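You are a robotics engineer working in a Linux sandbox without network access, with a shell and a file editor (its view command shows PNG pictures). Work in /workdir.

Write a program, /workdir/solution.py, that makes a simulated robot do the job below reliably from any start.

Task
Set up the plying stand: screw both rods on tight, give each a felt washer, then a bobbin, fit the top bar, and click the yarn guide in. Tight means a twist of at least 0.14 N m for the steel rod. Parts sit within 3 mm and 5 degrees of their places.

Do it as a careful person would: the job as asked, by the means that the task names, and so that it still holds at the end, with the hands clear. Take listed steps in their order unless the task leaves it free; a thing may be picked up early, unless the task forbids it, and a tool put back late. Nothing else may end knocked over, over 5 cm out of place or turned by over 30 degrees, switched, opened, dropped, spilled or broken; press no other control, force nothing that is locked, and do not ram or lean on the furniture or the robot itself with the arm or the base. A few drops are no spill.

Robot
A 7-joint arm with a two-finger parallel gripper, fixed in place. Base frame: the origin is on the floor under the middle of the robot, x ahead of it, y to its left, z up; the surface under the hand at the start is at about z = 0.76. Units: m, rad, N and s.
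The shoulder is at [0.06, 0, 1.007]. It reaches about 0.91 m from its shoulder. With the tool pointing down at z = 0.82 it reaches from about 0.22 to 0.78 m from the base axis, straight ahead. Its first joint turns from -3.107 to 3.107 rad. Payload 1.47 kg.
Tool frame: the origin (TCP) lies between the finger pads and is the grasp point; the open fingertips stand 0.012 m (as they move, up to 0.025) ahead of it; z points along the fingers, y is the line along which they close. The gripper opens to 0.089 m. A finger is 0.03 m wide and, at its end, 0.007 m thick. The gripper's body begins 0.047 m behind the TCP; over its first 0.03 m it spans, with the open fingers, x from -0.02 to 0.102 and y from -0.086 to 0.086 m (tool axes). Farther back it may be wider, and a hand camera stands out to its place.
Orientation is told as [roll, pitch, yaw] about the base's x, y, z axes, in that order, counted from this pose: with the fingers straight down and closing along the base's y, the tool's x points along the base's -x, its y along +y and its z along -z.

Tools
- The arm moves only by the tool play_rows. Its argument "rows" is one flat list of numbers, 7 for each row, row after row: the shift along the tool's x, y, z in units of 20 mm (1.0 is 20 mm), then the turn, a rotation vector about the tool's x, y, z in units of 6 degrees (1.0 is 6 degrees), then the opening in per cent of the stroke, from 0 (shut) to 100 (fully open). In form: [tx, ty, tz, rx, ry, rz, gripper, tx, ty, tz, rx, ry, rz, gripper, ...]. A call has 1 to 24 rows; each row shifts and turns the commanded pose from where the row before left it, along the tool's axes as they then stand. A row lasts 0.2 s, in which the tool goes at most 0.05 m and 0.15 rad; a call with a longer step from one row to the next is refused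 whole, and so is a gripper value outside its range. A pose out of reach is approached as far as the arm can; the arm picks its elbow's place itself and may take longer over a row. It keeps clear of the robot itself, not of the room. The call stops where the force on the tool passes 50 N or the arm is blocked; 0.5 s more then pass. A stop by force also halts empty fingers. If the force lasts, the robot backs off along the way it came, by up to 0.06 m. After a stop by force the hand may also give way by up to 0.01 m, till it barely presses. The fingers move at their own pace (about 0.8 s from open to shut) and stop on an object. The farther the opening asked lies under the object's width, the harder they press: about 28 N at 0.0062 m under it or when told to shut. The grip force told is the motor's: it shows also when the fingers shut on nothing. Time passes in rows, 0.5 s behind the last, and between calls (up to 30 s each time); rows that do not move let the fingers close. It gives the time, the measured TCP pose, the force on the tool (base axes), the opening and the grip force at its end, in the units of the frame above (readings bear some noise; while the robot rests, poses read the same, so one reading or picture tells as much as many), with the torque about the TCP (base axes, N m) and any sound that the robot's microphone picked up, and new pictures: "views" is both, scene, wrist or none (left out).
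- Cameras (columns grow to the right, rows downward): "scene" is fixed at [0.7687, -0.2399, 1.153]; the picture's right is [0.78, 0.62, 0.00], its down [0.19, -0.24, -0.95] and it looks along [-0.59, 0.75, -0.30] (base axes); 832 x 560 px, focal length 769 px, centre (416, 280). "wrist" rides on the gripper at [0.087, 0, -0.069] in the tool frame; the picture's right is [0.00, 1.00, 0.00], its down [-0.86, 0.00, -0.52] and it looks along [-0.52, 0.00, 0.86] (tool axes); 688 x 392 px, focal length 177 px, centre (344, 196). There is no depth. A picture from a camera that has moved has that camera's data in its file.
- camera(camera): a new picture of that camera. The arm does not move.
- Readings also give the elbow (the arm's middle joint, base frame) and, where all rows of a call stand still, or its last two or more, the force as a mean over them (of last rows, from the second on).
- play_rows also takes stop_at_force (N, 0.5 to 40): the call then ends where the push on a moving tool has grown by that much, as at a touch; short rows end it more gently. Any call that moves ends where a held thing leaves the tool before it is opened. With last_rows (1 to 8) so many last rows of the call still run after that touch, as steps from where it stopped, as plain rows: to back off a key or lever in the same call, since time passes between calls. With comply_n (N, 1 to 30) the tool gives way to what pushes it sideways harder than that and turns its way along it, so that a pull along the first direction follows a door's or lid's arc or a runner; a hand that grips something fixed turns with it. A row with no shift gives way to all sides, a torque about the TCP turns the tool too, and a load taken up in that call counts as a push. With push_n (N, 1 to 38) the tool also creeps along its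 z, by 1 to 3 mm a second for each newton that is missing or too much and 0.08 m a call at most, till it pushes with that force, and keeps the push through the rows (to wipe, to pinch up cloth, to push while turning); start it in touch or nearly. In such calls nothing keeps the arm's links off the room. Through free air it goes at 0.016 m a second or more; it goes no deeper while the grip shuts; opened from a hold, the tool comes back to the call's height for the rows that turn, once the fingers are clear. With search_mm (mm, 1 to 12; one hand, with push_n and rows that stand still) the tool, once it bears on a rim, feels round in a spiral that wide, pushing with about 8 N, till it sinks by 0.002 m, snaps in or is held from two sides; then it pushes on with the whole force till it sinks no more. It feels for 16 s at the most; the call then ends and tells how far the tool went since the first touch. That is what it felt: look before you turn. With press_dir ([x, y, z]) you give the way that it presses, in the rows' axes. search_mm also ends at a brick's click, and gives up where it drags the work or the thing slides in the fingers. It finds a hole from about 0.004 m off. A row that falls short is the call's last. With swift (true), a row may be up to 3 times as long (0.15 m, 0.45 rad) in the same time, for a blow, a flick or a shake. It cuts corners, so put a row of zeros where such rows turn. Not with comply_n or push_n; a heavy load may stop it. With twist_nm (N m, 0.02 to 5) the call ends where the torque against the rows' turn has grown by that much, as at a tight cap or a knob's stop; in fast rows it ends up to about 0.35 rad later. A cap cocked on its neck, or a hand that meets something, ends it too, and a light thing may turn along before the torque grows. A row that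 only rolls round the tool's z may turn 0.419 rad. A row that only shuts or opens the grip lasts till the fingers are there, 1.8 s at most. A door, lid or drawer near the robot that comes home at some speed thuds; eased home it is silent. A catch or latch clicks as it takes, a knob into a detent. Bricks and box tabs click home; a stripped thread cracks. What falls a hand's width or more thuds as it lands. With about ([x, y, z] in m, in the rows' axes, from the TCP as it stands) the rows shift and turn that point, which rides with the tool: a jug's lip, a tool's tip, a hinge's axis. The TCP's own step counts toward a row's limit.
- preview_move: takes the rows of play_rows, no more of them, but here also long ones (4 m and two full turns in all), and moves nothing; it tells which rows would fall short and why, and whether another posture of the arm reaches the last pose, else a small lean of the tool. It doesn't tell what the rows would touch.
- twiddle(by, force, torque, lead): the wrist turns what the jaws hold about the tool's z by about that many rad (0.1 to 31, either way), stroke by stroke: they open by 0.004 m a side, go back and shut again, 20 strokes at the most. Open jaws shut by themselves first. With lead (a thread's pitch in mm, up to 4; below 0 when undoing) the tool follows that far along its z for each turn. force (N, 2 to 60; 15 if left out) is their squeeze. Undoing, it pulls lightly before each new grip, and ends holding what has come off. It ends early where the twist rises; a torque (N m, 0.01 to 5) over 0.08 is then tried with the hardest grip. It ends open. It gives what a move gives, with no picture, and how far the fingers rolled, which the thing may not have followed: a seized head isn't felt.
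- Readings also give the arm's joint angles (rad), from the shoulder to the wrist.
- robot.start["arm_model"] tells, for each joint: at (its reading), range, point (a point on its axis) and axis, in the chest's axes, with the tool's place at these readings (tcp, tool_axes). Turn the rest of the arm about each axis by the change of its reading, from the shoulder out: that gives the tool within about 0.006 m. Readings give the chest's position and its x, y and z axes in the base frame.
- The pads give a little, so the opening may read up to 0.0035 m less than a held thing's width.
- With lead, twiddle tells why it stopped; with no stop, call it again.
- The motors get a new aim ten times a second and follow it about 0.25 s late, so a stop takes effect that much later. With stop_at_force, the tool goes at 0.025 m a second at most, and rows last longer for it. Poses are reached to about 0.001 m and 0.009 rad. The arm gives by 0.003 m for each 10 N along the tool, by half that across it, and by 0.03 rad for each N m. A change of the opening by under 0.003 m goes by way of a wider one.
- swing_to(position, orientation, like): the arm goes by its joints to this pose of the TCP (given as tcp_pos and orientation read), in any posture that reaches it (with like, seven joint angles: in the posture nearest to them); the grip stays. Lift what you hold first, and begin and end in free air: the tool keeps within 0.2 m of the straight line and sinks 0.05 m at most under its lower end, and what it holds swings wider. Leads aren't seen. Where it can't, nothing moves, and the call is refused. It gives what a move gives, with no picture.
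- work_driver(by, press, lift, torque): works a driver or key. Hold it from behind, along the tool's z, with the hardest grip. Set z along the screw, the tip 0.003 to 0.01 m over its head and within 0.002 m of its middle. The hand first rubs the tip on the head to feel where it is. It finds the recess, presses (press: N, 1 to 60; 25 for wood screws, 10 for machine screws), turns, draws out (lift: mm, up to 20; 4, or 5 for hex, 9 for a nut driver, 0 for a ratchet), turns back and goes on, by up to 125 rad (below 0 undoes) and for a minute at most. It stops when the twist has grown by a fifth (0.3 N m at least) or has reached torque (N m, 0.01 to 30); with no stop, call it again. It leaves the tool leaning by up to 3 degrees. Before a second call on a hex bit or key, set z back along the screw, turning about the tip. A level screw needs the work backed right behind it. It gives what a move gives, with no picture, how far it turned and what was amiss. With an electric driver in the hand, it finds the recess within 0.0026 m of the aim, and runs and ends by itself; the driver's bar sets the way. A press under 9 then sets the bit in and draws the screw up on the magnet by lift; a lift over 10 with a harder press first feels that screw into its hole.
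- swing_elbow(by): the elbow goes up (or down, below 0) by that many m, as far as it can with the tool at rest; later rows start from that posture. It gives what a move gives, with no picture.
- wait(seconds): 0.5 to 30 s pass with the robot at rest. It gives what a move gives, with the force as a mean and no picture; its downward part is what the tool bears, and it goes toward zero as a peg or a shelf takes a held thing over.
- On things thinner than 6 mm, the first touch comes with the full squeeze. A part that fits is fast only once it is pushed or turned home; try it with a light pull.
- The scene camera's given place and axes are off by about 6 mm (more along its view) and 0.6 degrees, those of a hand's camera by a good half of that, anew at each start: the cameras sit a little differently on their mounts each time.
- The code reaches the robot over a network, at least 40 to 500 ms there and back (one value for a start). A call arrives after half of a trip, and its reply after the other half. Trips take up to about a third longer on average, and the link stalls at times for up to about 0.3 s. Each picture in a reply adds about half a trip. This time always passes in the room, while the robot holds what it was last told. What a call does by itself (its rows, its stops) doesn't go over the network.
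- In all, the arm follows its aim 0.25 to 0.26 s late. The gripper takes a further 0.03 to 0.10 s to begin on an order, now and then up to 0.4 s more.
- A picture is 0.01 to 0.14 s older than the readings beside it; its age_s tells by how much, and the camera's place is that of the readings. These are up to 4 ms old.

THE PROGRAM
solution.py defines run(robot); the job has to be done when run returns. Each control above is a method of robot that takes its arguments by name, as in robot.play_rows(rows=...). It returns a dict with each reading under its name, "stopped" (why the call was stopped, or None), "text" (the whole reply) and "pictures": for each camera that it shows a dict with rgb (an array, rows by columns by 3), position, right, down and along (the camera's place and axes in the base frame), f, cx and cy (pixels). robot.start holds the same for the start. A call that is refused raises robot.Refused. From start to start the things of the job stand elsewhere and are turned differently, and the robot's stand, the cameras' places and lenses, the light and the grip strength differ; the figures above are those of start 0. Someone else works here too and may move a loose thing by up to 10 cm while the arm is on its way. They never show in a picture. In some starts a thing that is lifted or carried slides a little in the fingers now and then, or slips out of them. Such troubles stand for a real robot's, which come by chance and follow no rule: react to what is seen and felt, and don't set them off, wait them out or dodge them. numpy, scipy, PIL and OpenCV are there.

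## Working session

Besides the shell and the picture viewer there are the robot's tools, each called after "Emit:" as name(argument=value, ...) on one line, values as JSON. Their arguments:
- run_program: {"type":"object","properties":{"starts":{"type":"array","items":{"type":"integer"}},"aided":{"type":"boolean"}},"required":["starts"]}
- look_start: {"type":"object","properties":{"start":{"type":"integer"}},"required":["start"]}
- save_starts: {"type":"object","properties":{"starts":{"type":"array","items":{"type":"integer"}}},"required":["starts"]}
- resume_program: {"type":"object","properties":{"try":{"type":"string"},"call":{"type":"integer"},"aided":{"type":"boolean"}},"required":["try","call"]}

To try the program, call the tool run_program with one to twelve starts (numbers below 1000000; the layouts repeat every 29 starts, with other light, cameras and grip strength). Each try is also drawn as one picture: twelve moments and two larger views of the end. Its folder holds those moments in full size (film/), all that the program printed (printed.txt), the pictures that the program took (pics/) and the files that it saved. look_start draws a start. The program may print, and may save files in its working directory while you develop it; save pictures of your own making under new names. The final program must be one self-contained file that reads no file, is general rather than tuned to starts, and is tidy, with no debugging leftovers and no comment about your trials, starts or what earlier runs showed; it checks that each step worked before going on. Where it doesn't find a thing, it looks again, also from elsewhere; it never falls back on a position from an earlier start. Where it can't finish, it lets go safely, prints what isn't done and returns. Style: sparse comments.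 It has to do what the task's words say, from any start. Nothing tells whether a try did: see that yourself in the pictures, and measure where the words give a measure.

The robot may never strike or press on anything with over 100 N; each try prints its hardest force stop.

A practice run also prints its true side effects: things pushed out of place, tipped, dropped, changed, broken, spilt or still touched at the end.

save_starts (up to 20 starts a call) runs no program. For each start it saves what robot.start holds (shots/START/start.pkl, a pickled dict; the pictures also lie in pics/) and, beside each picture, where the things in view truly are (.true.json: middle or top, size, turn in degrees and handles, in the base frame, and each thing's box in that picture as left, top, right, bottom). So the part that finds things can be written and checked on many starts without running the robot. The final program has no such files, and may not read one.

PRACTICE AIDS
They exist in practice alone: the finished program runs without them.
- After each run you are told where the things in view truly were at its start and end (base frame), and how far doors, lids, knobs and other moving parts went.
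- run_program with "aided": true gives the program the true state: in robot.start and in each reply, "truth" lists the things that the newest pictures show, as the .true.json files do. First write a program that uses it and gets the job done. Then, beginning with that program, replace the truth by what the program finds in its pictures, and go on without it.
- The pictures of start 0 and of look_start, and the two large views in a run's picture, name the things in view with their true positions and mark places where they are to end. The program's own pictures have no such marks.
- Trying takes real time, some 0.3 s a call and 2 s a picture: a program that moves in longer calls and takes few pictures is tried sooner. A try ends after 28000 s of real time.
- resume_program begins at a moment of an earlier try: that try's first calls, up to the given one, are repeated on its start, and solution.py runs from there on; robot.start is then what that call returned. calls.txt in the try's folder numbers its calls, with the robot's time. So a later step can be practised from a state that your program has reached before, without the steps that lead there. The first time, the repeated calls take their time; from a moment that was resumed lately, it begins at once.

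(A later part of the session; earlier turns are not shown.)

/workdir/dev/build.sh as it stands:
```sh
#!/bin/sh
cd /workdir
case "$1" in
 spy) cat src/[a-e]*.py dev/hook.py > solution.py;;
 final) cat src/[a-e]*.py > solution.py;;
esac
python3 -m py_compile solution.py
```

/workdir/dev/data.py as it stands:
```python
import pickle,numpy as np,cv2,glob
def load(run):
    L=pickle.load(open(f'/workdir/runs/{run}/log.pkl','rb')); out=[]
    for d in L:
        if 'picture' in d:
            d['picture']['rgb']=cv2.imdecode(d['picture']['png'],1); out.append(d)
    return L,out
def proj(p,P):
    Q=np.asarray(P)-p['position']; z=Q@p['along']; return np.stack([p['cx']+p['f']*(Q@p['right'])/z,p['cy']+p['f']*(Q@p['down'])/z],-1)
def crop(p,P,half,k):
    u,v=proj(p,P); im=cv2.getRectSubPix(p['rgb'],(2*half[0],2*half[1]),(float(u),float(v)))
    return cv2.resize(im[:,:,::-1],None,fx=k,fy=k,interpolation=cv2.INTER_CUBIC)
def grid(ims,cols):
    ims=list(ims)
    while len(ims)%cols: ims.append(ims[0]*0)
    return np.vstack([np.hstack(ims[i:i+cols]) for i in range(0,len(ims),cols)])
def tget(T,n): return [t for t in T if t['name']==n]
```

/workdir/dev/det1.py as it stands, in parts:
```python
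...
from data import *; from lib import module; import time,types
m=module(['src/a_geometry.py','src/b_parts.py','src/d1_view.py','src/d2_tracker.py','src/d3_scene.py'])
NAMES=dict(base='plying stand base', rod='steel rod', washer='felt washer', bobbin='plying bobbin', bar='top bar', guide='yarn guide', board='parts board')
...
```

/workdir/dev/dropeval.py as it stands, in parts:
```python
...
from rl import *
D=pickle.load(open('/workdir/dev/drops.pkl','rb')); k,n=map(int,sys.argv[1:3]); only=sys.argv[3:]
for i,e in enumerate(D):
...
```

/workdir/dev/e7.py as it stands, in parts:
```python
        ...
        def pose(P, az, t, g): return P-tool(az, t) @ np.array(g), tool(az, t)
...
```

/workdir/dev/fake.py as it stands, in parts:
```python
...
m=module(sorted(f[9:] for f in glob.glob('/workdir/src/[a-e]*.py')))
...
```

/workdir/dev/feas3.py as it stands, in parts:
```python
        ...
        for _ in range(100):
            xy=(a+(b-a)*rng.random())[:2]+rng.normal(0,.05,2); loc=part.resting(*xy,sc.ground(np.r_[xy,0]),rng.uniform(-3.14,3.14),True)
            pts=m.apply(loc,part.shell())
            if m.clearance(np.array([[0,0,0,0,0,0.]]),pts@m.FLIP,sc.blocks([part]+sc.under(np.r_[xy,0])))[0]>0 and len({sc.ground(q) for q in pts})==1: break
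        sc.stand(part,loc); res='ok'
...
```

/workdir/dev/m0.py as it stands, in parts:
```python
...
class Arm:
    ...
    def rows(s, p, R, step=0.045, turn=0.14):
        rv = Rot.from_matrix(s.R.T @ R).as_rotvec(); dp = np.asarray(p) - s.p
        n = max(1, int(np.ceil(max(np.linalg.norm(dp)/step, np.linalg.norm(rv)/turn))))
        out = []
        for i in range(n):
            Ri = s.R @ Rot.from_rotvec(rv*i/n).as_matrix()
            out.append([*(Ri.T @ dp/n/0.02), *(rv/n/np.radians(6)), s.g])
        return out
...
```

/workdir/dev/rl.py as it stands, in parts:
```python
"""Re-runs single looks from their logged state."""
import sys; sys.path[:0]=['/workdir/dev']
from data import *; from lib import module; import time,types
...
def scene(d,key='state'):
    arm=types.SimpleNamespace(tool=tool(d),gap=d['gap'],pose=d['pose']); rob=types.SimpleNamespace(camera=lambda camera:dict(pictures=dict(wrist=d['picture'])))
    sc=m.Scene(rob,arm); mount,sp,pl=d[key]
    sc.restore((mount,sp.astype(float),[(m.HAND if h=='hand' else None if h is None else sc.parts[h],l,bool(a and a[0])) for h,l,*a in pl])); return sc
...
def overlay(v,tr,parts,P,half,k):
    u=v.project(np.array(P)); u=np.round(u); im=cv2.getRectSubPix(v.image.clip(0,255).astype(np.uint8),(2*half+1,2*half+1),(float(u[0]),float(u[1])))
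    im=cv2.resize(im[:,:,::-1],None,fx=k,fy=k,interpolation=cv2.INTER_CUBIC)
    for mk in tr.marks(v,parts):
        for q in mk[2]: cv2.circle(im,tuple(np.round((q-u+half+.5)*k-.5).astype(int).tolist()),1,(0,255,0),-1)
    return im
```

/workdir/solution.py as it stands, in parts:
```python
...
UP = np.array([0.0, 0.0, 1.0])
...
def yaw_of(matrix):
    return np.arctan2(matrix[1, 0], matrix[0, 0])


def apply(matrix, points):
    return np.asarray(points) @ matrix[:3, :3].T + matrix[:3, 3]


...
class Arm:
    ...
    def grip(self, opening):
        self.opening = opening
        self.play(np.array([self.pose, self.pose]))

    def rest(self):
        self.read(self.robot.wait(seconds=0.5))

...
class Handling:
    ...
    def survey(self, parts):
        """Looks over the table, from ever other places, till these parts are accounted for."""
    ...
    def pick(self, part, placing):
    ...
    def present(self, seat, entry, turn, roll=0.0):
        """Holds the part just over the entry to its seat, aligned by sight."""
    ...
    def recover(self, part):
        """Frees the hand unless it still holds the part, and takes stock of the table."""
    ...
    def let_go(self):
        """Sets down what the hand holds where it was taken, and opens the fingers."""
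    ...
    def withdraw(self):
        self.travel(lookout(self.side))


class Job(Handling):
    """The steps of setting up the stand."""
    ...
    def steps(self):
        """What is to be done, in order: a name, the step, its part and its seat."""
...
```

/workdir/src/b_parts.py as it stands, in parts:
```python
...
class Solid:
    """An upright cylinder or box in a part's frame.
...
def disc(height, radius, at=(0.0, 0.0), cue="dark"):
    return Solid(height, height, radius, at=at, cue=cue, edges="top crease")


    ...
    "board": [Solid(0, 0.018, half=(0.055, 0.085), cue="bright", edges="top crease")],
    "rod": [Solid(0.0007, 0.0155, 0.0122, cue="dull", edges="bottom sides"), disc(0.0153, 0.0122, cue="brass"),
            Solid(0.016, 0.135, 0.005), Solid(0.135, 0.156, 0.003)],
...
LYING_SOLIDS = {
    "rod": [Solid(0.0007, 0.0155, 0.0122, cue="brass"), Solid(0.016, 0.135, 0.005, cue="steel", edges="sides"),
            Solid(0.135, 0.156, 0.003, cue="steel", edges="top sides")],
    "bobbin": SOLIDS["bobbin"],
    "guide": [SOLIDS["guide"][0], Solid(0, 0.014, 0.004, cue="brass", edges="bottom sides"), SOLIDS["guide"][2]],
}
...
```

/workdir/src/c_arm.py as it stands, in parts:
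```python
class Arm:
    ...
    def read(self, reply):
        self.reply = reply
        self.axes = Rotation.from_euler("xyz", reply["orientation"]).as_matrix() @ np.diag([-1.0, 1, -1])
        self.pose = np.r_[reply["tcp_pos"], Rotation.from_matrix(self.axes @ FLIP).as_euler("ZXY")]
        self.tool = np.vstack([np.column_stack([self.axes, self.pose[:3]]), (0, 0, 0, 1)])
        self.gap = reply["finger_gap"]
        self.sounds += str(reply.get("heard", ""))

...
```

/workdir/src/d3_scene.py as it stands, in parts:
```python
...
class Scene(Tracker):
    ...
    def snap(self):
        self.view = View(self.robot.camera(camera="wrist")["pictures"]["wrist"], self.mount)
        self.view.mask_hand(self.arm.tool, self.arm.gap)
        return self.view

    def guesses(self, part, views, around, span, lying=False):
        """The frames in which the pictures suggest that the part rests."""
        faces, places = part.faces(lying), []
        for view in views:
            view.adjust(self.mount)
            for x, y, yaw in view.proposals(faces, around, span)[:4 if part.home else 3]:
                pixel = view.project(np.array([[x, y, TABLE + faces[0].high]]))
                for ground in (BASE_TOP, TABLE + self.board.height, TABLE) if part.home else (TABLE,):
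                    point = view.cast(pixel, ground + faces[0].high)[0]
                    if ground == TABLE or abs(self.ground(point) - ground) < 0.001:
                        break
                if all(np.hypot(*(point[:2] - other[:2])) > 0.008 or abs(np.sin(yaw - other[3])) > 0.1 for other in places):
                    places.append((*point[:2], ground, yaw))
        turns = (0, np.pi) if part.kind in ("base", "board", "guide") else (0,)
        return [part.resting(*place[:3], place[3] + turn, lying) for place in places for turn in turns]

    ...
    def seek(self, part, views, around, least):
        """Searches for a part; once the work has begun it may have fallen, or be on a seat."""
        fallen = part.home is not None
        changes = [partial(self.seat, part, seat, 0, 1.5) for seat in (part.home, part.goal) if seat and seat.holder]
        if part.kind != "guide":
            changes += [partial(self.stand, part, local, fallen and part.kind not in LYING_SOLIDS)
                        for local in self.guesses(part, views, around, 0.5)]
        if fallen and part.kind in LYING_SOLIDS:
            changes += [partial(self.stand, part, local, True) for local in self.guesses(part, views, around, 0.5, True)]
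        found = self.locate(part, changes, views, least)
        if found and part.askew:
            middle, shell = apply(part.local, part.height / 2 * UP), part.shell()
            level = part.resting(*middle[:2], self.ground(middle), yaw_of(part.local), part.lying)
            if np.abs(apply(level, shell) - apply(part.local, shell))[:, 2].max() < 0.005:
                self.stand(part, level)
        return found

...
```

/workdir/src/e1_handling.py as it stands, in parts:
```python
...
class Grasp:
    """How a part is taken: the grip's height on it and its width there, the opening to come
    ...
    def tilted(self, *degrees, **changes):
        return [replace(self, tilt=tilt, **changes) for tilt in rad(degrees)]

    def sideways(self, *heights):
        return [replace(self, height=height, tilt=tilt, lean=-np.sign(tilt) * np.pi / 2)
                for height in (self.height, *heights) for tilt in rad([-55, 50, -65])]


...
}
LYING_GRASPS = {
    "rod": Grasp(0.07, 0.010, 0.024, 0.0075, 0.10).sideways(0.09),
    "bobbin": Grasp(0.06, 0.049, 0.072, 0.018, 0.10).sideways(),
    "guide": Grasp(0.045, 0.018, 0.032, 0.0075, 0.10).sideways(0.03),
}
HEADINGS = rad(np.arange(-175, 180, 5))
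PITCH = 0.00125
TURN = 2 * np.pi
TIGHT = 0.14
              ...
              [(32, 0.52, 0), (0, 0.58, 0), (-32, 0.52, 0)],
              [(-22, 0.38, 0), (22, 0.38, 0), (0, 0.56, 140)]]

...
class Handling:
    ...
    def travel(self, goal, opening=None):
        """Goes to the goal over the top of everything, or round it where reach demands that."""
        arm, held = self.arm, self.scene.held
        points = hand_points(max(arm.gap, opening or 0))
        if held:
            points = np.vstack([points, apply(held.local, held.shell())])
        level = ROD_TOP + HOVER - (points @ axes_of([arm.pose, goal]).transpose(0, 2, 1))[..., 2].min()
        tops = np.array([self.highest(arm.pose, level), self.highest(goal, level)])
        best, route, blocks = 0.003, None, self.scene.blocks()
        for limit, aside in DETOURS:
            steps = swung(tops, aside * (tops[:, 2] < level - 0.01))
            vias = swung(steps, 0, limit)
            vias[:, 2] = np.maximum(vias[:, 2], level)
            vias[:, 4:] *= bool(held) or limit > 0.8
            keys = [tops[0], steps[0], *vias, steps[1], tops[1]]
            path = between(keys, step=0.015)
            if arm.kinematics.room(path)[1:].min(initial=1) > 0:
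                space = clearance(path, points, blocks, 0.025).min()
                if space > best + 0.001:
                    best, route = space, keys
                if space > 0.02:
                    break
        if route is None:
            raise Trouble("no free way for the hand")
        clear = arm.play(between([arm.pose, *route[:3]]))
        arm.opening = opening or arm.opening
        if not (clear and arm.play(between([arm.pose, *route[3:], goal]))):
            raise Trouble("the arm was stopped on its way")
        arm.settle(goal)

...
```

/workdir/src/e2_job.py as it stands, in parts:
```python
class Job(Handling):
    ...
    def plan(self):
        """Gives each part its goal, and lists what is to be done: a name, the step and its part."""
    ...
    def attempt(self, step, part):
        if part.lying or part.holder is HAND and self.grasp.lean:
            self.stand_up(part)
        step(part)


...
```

View /workdir/v/t.png

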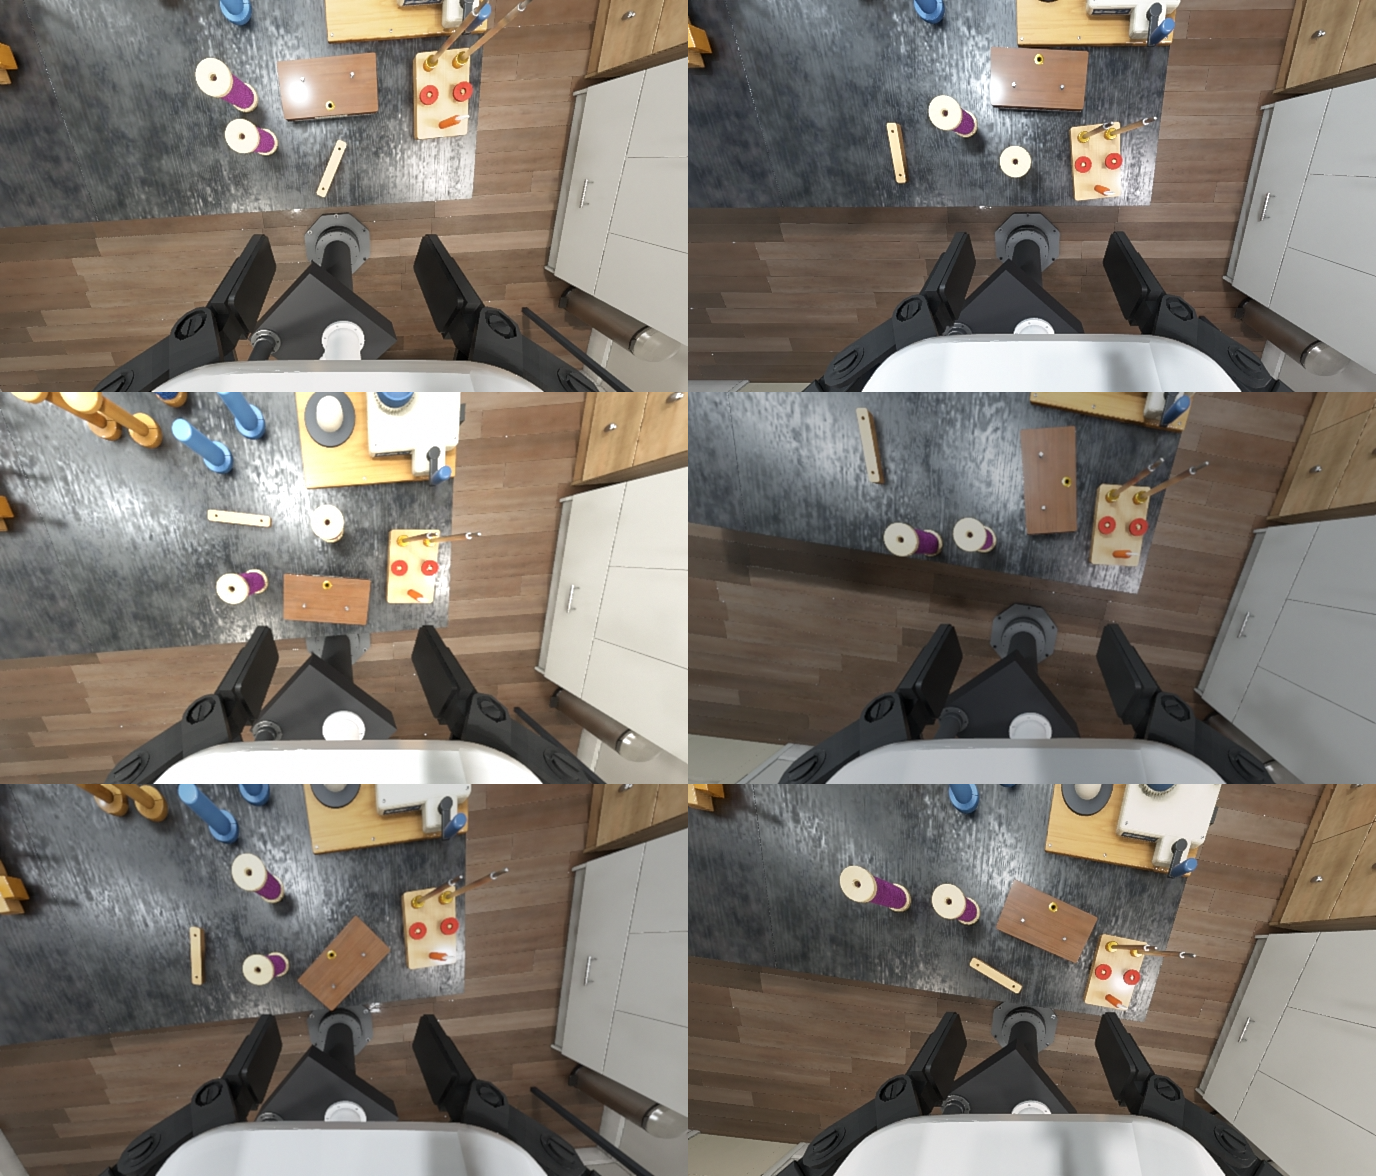

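```bash
cd /workdir; python3 - <<'EOF'
s=open('src/e1_handling.py').read()
a=s.index('    def sideways'); b=s.index('SHAFT = ')
s=s[:a]+'''    def sideways(self, *degrees, **changes):
        return [replace(grasp, lean=-np.sign(grasp.tilt) * np.pi / 2) for grasp in self.tilted(*degrees, **changes)]


'''+s[b:]
a=s.index('LYING_GRASPS = '); b=s.index('HEADINGS = ')
s=s[:a]+'''LYING_GRASPS = {
    "rod": [grasp for height in (0.075, 0.1) for grasp in
            Grasp(height, 0.010, 0.024, 0.0075, 0.07).sideways(-55, 50, -68, 62, -80, -92)],
    "bobbin": Grasp(0.065, 0.049, 0.070, 0.018, 0.07).sideways(-55, 50, -68, -80, -90),
    "guide": [grasp for height in (0.055, 0.035) for grasp in
              Grasp(height, 0.018, 0.030, 0.0075, 0.07).sideways(-55, 50, -68, -80)],
}
'''+s[b:]
s=s.replace('(0, 0.56, 140)','(0, 0.5, 130)')
open('src/e1_handling.py','w').write(s)
s=open('dev/feas3.py').read()
s=s.replace("[0]>0 and len","[0]>0 and .4<np.linalg.norm(xy-m.SHOULDER)<.7 and len").replace('rng.normal(0,.05,2)','rng.normal(0,.04,2)')
open('dev/feas3.py','w').write(s)
EOF
export OMP_NUM_THREADS=1; (python3 dev/feas3.py $(seq 0 14) > /tmp/f1.txt 2>&1 &  python3 dev/feas3.py $(seq 15 28) > /tmp/f2.txt 2>&1; wait); cat /tmp/f1.txt /tmp/f2.txt | sed 's/to take the .* to its place pick//' | cut -c1-120
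```

```text
0 rod no way  merit -0.76 r 0.63 top towards 2 space 0.004
0 bobbin no way  merit -0.74 r 0.41 top towards -26 space 0.013
0 guide no way  merit -0.18 r 0.56 top towards -172 space 0.001
0 rod no way  merit -0.80 r 0.59 top towards -16 space 0.004
0 guide no way  merit -0.41 r 0.46 top towards 148 space 0.009
2 guide no way  merit -0.23 r 0.43 top towards 85 space 0.010
2 rod no way  merit -0.56 r 0.51 top towards 178 space 0.012
2 bobbin no way  merit -0.33 r 0.69 top towards -67 space 0.002
3 rod no way  merit -0.77 r 0.70 top towards 160 space 0.007
3 guide no way  merit -0.06 r 0.70 top towards -55 space 0.002
3 rod no way  merit -0.22 r 0.68 top towards -167 space 0.008
/tmp/devsol_5921.py:423: UserWarning: Gimbal lock detected. Setting third angle to zero since it is not possible to uniq
  self.read(self.robot.play_rows(rows=rows[first:first + 24].ravel().tolist(), **options))
/tmp/devsol_5921.py:1064: UserWarning: Gimbal lock detected. Setting third angle to zero since it is not possible to uni
  arm.settle(goal)
/tmp/devsol_5921.py:441: UserWarning: Gimbal lock detected. Setting third angle to zero since it is not possible to uniq
  self.read(self.robot.swing_to(position=pose[:3].tolist(), orientation=orientation.tolist(), like=list(like)))
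/tmp/devsol_5921.py:1173: UserWarning: Gimbal lock detected. Setting third angle to zero since it is not possible to uni
  arm.settle(np.r_[over(0)[:2], arm.pose[2], over(0)[3:]])
/tmp/devsol_5921.py:1182: UserWarning: Gimbal lock detected. Setting third angle to zero since it is not possible to uni
  arm.settle(over(0.003))
4 rod no way  merit -0.61 r 0.55 top towards 19 space 0.008
4 rod no way  merit -0.88 r 0.56 top towards 49 space 0.006
5 rod no way  merit -0.60 r 0.53 top towards 167 space 0.011
5 guide no way  merit -0.55 r 0.50 top towards -179 space 0.007
5 bobbin no way  merit -0.39 r 0.66 top towards -12 space 0.003
5 guide no way  merit -0.98 r 0.60 top towards -112 space 0.012
6 rod no way  merit -0.95 r 0.69 top towards -15 space 0.013
7 bobbin no way  merit -0.70 r 0.47 top towards 166 space 0.001
7 guide no way  merit -0.63 r 0.56 top towards 105 space 0.009
7 rod no way  merit -0.05 r 0.55 top towards -127 space 0.040
8 rod no way  merit -0.52 r 0.48 top towards 178 space 0.008
8 bobbin no way  merit -0.05 r 0.41 top towards -129 space 0.024
10 rod no way  merit -0.85 r 0.70 top towards -16 space 0.006
10 bobbin no free way for the hand pick merit 9.00 r 0.57 top towards 160 space 0.040
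10 guide no way  merit 0.45 r 0.68 top towards -5 space 0.040
10 rod no way  merit -0.55 r 0.70 top towards 164 space 0.008
10 bobbin no way  merit -0.76 r 0.65 top towards 74 space 0.008
10 guide no way  merit -0.93 r 0.55 top towards 87 space 0.009
11 rod no free way for the hand pick merit 9.00 r 0.69 top towards 72 space 0.040
11 bobbin no way  merit -0.22 r 0.59 top towards -7 space 0.025
11 rod no way  merit -0.73 r 0.66 top towards -9 space 0.027
12 rod no way  merit -0.78 r 0.62 top towards -169 space 0.000
12 guide no way  merit -0.85 r 0.56 top towards 174 space 0.005
12 rod no way  merit -0.76 r 0.68 top towards 12 space 0.012
13 rod no way  merit -0.88 r 0.61 top towards -5 space 0.013
13 bobbin no free way for the hand pick merit 9.00 r 0.67 top towards 172 space 0.040
13 guide no way  merit -0.44 r 0.60 top towards -176 space 0.003
14 rod no way  merit -0.85 r 0.55 top towards -146 space 0.001
14 bobbin no way  merit -0.72 r 0.49 top towards 55 space 0.010
('bobbin', 'no free way fo') 2
('bobbin', 'no way to take') 8
('bobbin', 'ok -55 0.07') 5
('bobbin', 'ok -68 0.07') 4
('bobbin', 'ok -80 0.07') 4
('bobbin', 'ok -90 0.07') 4
('bobbin', 'ok 50 0.07') 3
('guide', 'no way to take') 11
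('guide', 'ok -55 0.06') 7
('guide', 'ok -68 0.06') 1
('guide', 'ok -80 0.06') 7
('guide', 'ok 50 0.06') 4
('rod', 'no free way fo') 1
('rod', 'no way to take') 18
('rod', 'ok -55 0.07') 3
('rod', 'ok -68 0.07') 3
('rod', 'ok -92 0.07') 3
('rod', 'ok 62 0.07') 1
('rod', 'ok 62 0.10') 1
15 rod no way  merit -0.87 r 0.62 top towards 151 space 0.014
15 guide no way  merit -0.53 r 0.53 top towards -16 space 0.004
15 rod no way  merit -0.53 r 0.67 top towards -60 space 0.001
15 bobbin no free way for the hand pick merit 9.00 r 0.61 top towards 164 space 0.009
15 guide no way  merit -0.16 r 0.58 top towards -164 space 0.000
16 guide no way  merit -0.91 r 0.53 top towards 167 space 0.010
16 bobbin no way  merit -0.22 r 0.53 top towards 25 space 0.017
17 rod no way  merit -0.98 r 0.66 top towards -67 space 0.001
17 bobbin no free way for the hand pick merit 9.00 r 0.48 top towards 153 space 0.040
18 guide no way  merit -0.18 r 0.50 top towards -168 space 0.011
18 rod no way  merit -0.44 r 0.67 top towards 52 space 0.005
18 guide no way  merit 0.59 r 0.61 top towards 104 space 0.040
20 bobbin no way  merit -0.01 r 0.45 top towards -8 space 0.025
20 bobbin no way  merit -0.04 r 0.43 top towards -61 space 0.017
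21 rod no free way for the hand pick merit 9.00 r 0.57 top towards 171 space 0.011
21 guide no way  merit -0.15 r 0.66 top towards -2 space 0.006
22 rod no way  merit -0.57 r 0.60 top towards -58 space 0.000
/tmp/devsol_5924.py:423: UserWarning: Gimbal lock detected. Setting third angle to zero since it is not possible to uniq
  self.read(self.robot.play_rows(rows=rows[first:first + 24].ravel().tolist(), **options))
/tmp/devsol_5924.py:1064: UserWarning: Gimbal lock detected. Setting third angle to zero since it is not possible to uni
  arm.settle(goal)
/tmp/devsol_5924.py:441: UserWarning: Gimbal lock detected. Setting third angle to zero since it is not possible to uniq
  self.read(self.robot.swing_to(position=pose[:3].tolist(), orientation=orientation.tolist(), like=list(like)))
/tmp/devsol_5924.py:1173: UserWarning: Gimbal lock detected. Setting third angle to zero since it is not possible to uni
  arm.settle(np.r_[over(0)[:2], arm.pose[2], over(0)[3:]])
/tmp/devsol_5924.py:1182: UserWarning: Gimbal lock detected. Setting third angle to zero since it is not possible to uni
  arm.settle(over(0.003))
22 guide no way  merit -0.87 r 0.62 top towards 147 space 0.008
22 guide no way  merit -0.68 r 0.48 top towards -30 space 0.000
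23 bobbin no way  merit -0.37 r 0.59 top towards -178 space 0.040
23 guide no way  merit -0.41 r 0.52 top towards -166 space 0.002
23 rod no way  merit -0.16 r 0.63 top towards -173 space 0.006
23 guide no way  merit -0.31 r 0.56 top towards 34 space 0.012
24 rod no way  merit -0.54 r 0.51 top towards 81 space 0.027
24 bobbin no way  merit -0.89 r 0.62 top towards 97 space 0.013
24 guide no way  merit -0.41 r 0.48 top towards 27 space 0.009
24 rod no way  merit -0.05 r 0.55 top towards -145 space 0.023
25 bobbin no way  merit -0.74 r 0.59 top towards -17 space 0.005
25 rod no way  merit -0.48 r 0.51 top towards 1 space 0.018
26 rod no way  merit -0.89 r 0.60 top towards 94 space 0.020
26 bobbin no way  merit -0.98 r 0.65 top towards 26 space 0.000
27 rod no way  merit -0.96 r 0.67 top towards -32 space 0.024
27 rod no way  merit -0.87 r 0.65 top towards 160 space 0.035
28 rod no free way for the hand pick merit 9.00 r 0.65 top towards 148 space 0.002
28 rod no free way for the hand pick merit 9.00 r 0.70 top towards 131 space 0.001
('bobbin', 'no free way fo') 2
('bobbin', 'no way to take') 7
('bobbin', 'ok -55 0.07') 4
('bobbin', 'ok -68 0.07') 4
('bobbin', 'ok -80 0.07') 6
('bobbin', 'ok -90 0.07') 4
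('bobbin', 'ok 50 0.07') 1
('guide', 'no way to take') 11
('guide', 'ok -55 0.06') 1
('guide', 'ok -68 0.06') 4
('guide', 'ok -80 0.06') 10
('guide', 'ok 50 0.06') 2
('rod', 'no free way fo') 3
('rod', 'no way to take') 12
('rod', 'ok -55 0.07') 5
('rod', 'ok -55 0.10') 1
('rod', 'ok -68 0.07') 2
('rod', 'ok -80 0.07') 2
('rod', 'ok -92 0.07') 1
('rod', 'ok 50 0.07') 1
('rod', 'ok 50 0.10') 1
```

```bash
cd /workdir; python3 - <<'EOF'
s=open('src/e1_handling.py').read()
s=s.replace('-80, -92)','-80, -87)').replace('-80, -90)','-80, -87)')
a='''            vias[:, 4:] *= bool(held) or limit > 0.8
'''
assert a in s
s=s.replace(a,'''            if limit < 0.8:
                vias[:, 4:] = arm.pose[4:] * bool(held)
''')
open('src/e1_handling.py','w').write(s)
EOF
cat > dev/dropshow.py <<'EOF'
import sys; sys.path[:0]=['/workdir/dev']
from rl import *
D=pickle.load(open('/workdir/dev/drops.pkl','rb')); rows=[]
for i in map(int,sys.argv[1:]):
    e=D[i]; ims=[]
    for d in e['views']:
        d['picture']['rgb']=cv2.imdecode(d['picture']['png'],1); sc=scene(d); v=sc.snap()
        im=overlay(v,sc,[sc.base],np.array(e['centre'])*(1,1,0)+(0,0,.8),45,3); cv2.putText(im,str(i),(4,16),0,.5,(0,255,255),1); ims.append(im)
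    rows.append(np.hstack(ims))
cv2.imwrite('/workdir/v/t.png',grid(rows,2))
EOF
python3 dev/dropshow.py 13 19 32 42 6 18 14 0
```

```text
(no output)
```

View /workdir/v/t.png

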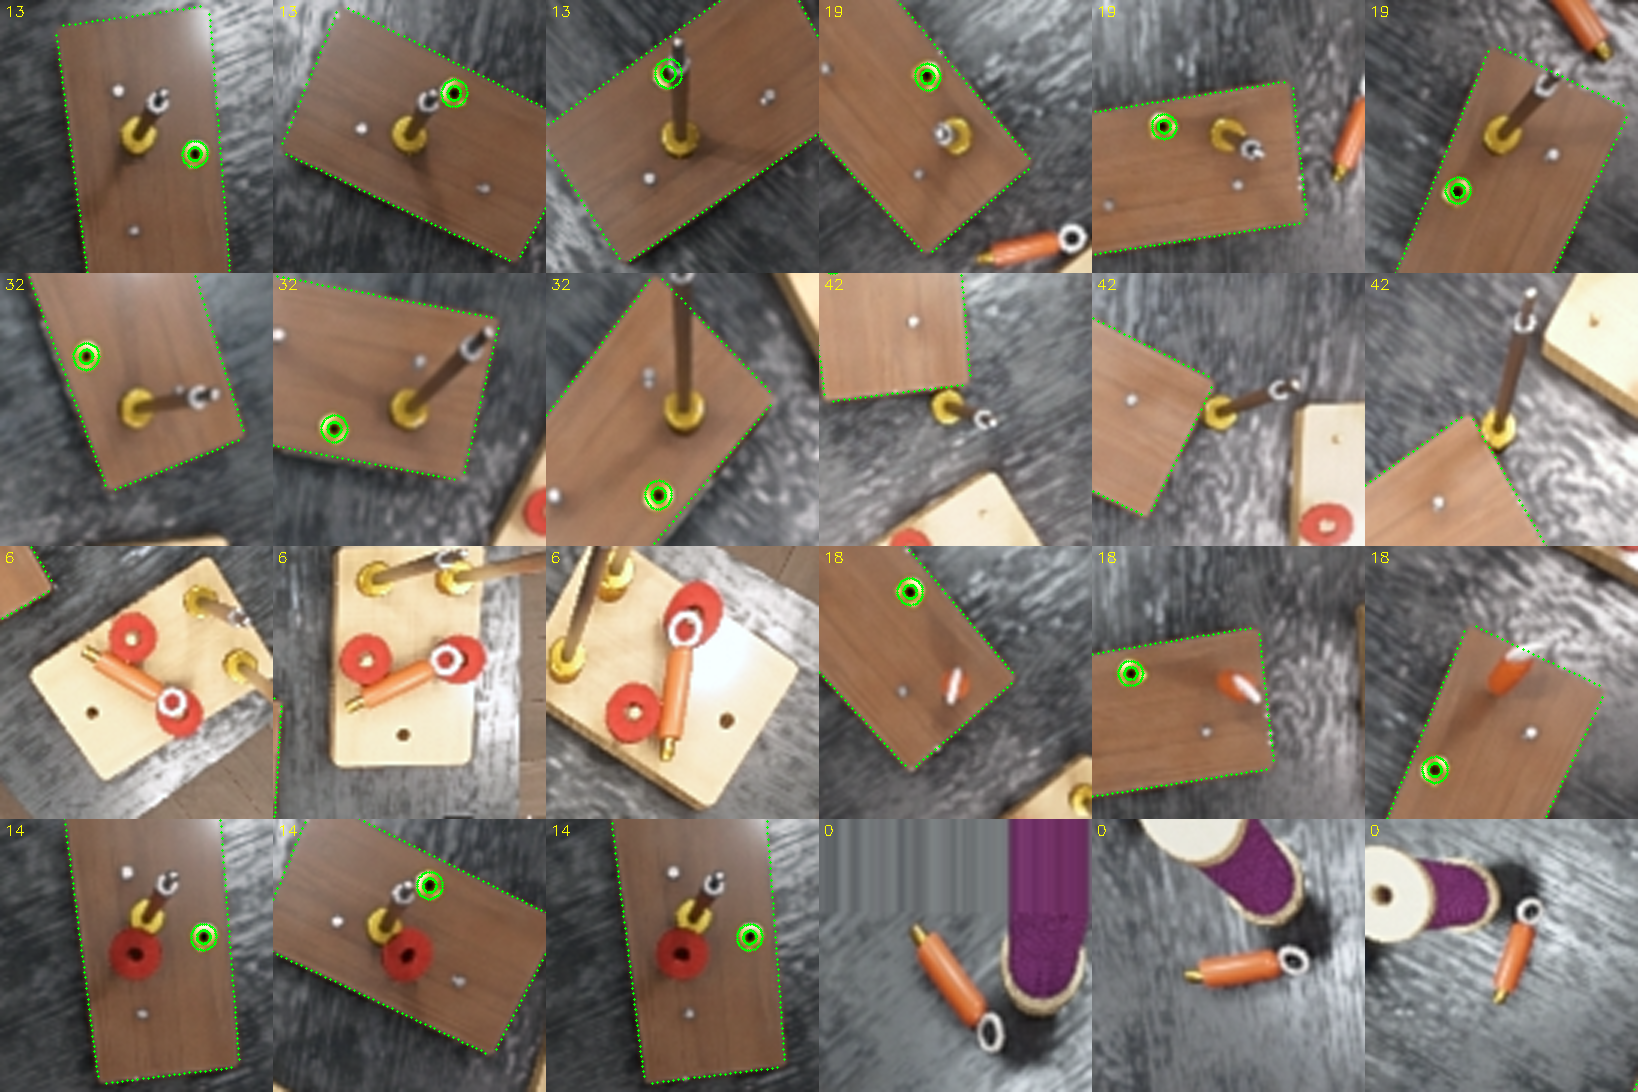

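```bash
cd /workdir; python3 - <<'EOF'
def edit(f, *pairs):
    s=open(f).read()
    for a,b in pairs:
        assert s.count(a)==1,(a,s.count(a)); s=s.replace(a,b)
    open(f,'w').write(s)
edit('src/b_parts.py',('''[Solid(0.0007, 0.0155, 0.0122, cue="dull", edges="bottom sides"), disc(0.0153, 0.0122, cue="brass"),''','''[disc(0.0153, 0.0122, cue="brass"), Solid(0.0007, 0.0155, 0.0122, cue="dull", edges="bottom sides"),'''))
edit('src/d3_scene.py',('''        if part.kind != "guide":
            changes += [partial(self.stand, part, local, fallen and part.kind not in LYING_SOLIDS)
                        for local in self.guesses(part, views, around, 0.5)]
''','''        changes += [partial(self.stand, part, local, fallen and part.kind not in LYING_SOLIDS)
                    for local in self.guesses(part, views, around, 0.5)]
'''),('''if part.kind in ("base", "board", "guide") else''','''if part.kind in ("base", "board") or part.kind == "guide" and lying else'''))
open('dev/ed.py','w').write('''def edit(f, *pairs):
    s=open('/workdir/'+f).read()
    for a,b in pairs:
        assert s.count(a)==1,(a,s.count(a)); s=s.replace(a,b)
    open('/workdir/'+f,'w').write(s)
''')
EOF
export OMP_NUM_THREADS=1; (python3 dev/dropeval.py 0 2 > /tmp/f1.txt 2>&1 &  python3 dev/dropeval.py 1 2 > /tmp/f2.txt 2>&1; wait); cat /tmp/f1.txt /tmp/f2.txt | sort -k3,3 -k1,1n | cut -c1-120
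```

```text
4 58 bar 0.767 0.95 err [-1, 2, -3] tilt 3/180 askew 7s
9 59 bar 0.771 0.79 err [218, 433, -3] tilt 26/90 askew 5s
16 63 bar 0.767 0.94 err [0, 1, 0] tilt 0/180  4s
22 65 bar 0.771 0.75 err [208, 392, -4] tilt 26/90 askew 5s
39 77 bar 0.788 0.95 err [-1, 3, -3] tilt 14/18 askew 6s
3 58 bobbin 0.029 0.64 err [31, 269, 0] tilt 0/0  18s
8 59 bobbin 0.815 0.89 err [-1, 0, 1] tilt 93/87 askew 17s
15 63 bobbin 0.81 0.76 err [-1, 2, 0] tilt 0/0  15s
21 65 bobbin 0.789 0.79 err [0, 0, 0] tilt 90/90  16s
27 67 bobbin 0.789 0.80 err [2, 0, 0] tilt 90/90  17s
34 73 bobbin 1.054 0.62 err [309, 236, 0] tilt 0/0  14s
38 77 bobbin 0.05 not found 15s
43 78 bobbin 0.096 0.70 err [213, 250, 0] tilt 0/0  16s
0 58 guide 0.769 0.87 err [-1, 1, 2] tilt 84/90 askew 19s
6 59 guide 0.79 not found 18s
11 62 guide 0.787 0.71 err [2, 0, -3] tilt 109/90 askew 14s
12 63 guide 0.055 not found 15s
18 65 guide 0.835 not found 14s
24 67 guide 0.769 0.89 err [0, 1, 3] tilt 83/90 askew 16s
29 72 guide 0.787 0.82 err [1, 1, -4] tilt 98/90 askew 15s
31 73 guide 0.787 0.78 err [3, -4, 0] tilt 90/90  15s
36 77 guide 0.781 0.90 err [0, -1, -4] tilt 67/68 askew 18s
41 78 guide 0.009 not found 19s
1 58 rod 0.769 0.85 err [0, 2, 0] tilt 94/94  24s
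5 58 rod 0.856 0.85 err [0, 2, 0] tilt 94/94  21s
7 59 rod 0.783 0.66 err [-1, 0, 5] tilt 88/90 askew 22s
10 59 rod 0.867 0.73 err [-1, 1, -6] tilt 96/90 askew 23s
13 63 rod 0.867 0.69 err [0, 1, 0] tilt 0/0  18s
17 63 rod 0.856 0.79 err [-1, 1, 0] tilt 0/0  13s
19 65 rod 0.867 0.65 err [0, 1, 0] tilt 0/0  20s
23 65 rod 0.769 0.79 err [0, -1, 0] tilt 94/94  19s
25 67 rod 0.775 0.81 err [-1, -1, -2] tilt 90/88 askew 20s
28 67 rod 0.838 0.81 err [-1, -1, 0] tilt 91/88 askew 18s
30 72 rod 0.776 0.85 err [0, 1, -3] tilt 91/88 askew 20s
32 73 rod 0.867 0.68 err [0, 0, 0] tilt 0/0  20s
35 73 rod 0.783 0.75 err [2, 0, -3] tilt 92/90 askew 20s
37 77 rod 0.789 0.84 err [5, 0, -23] tilt 101/77 askew 20s
40 77 rod 0.769 0.84 err [1, 1, 0] tilt 94/94  17s
42 78 rod 0.838 0.80 err [-1, 0, 0] tilt 0/0  19s
44 78 rod 0.769 0.83 err [1, 1, 0] tilt 94/94  20s
2 58 washer 0.792 0.91 err [0, 0, 0] tilt 0/0  1s
14 63 washer 0.801 0.83 err [0, 1, -9] tilt 0/28  1s
20 65 washer 0.797 0.92 err [0, 1, -2] tilt 6/15 askew 1s
26 67 washer 0.763 0.95 err [0, 0, 0] tilt 0/0  1s
33 73 washer 0.8 0.66 err [-1, 0, 5] tilt 31/27 askew 1s
```

```bash
cd /workdir; cat > dev/x_drop2.py <<'EOF'

def _run(robot):
    job = Job(robot); sc, arm = job.scene, job.arm
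    job.survey(sc.parts[:5]); steps = job.plan()
    rng = np.random.default_rng(int(abs(job.side)*1e6)); armed = []
    play = arm.play
    def p2(path, **o):
        if armed and sc.held and len(path) > 4 and _sys._getframe(1).f_code.co_name == 'travel' and np.linalg.norm((path[-1]-path[0])[:2]) > .05:
            armed.clear(); k = int(rng.integers(len(path)//3+1, len(path)))
            play(path[:k+1]); arm.grip(arm.gap+.012); arm.grip(0); arm.rest()
            return play(path[k:]) if k < len(path)-1 else True
        return play(path, **o)
    arm.play = p2
    job.tighten = job.run_down = lambda rod: None
    for i in (7, 0, 2, 4):
        name, step, part = steps[i]; armed.append(1)
        if i in (2, 4) and steps[0][2].holder is not sc.base: step = lambda part: (job.pick(part, lambda g: 1), job.present(part.goal, job.side-yaw_of(sc.base.local)), job.let_go())
        try:
            for k in range(6):
                try:
                    job.attempt(step, part); print(name, 'done'); break
                except (Trouble, robot.Refused) as e:
                    print(name, e)
                    if 'no way' in str(e): break
                    job.recover(part)
                    if part.local is not None and not part.holder: print('found', 'lying'*part.lying, 'askew'*part.askew, apply(part.local, part.height/2*UP).round(3))
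        except Trouble as e: print('lost', e)
        job.let_go()
    job.withdraw()
EOF
dev/build.sh spy; cat dev/x_drop2.py >> solution.py; python3 -m py_compile solution.py
```

```text
(no output)
```

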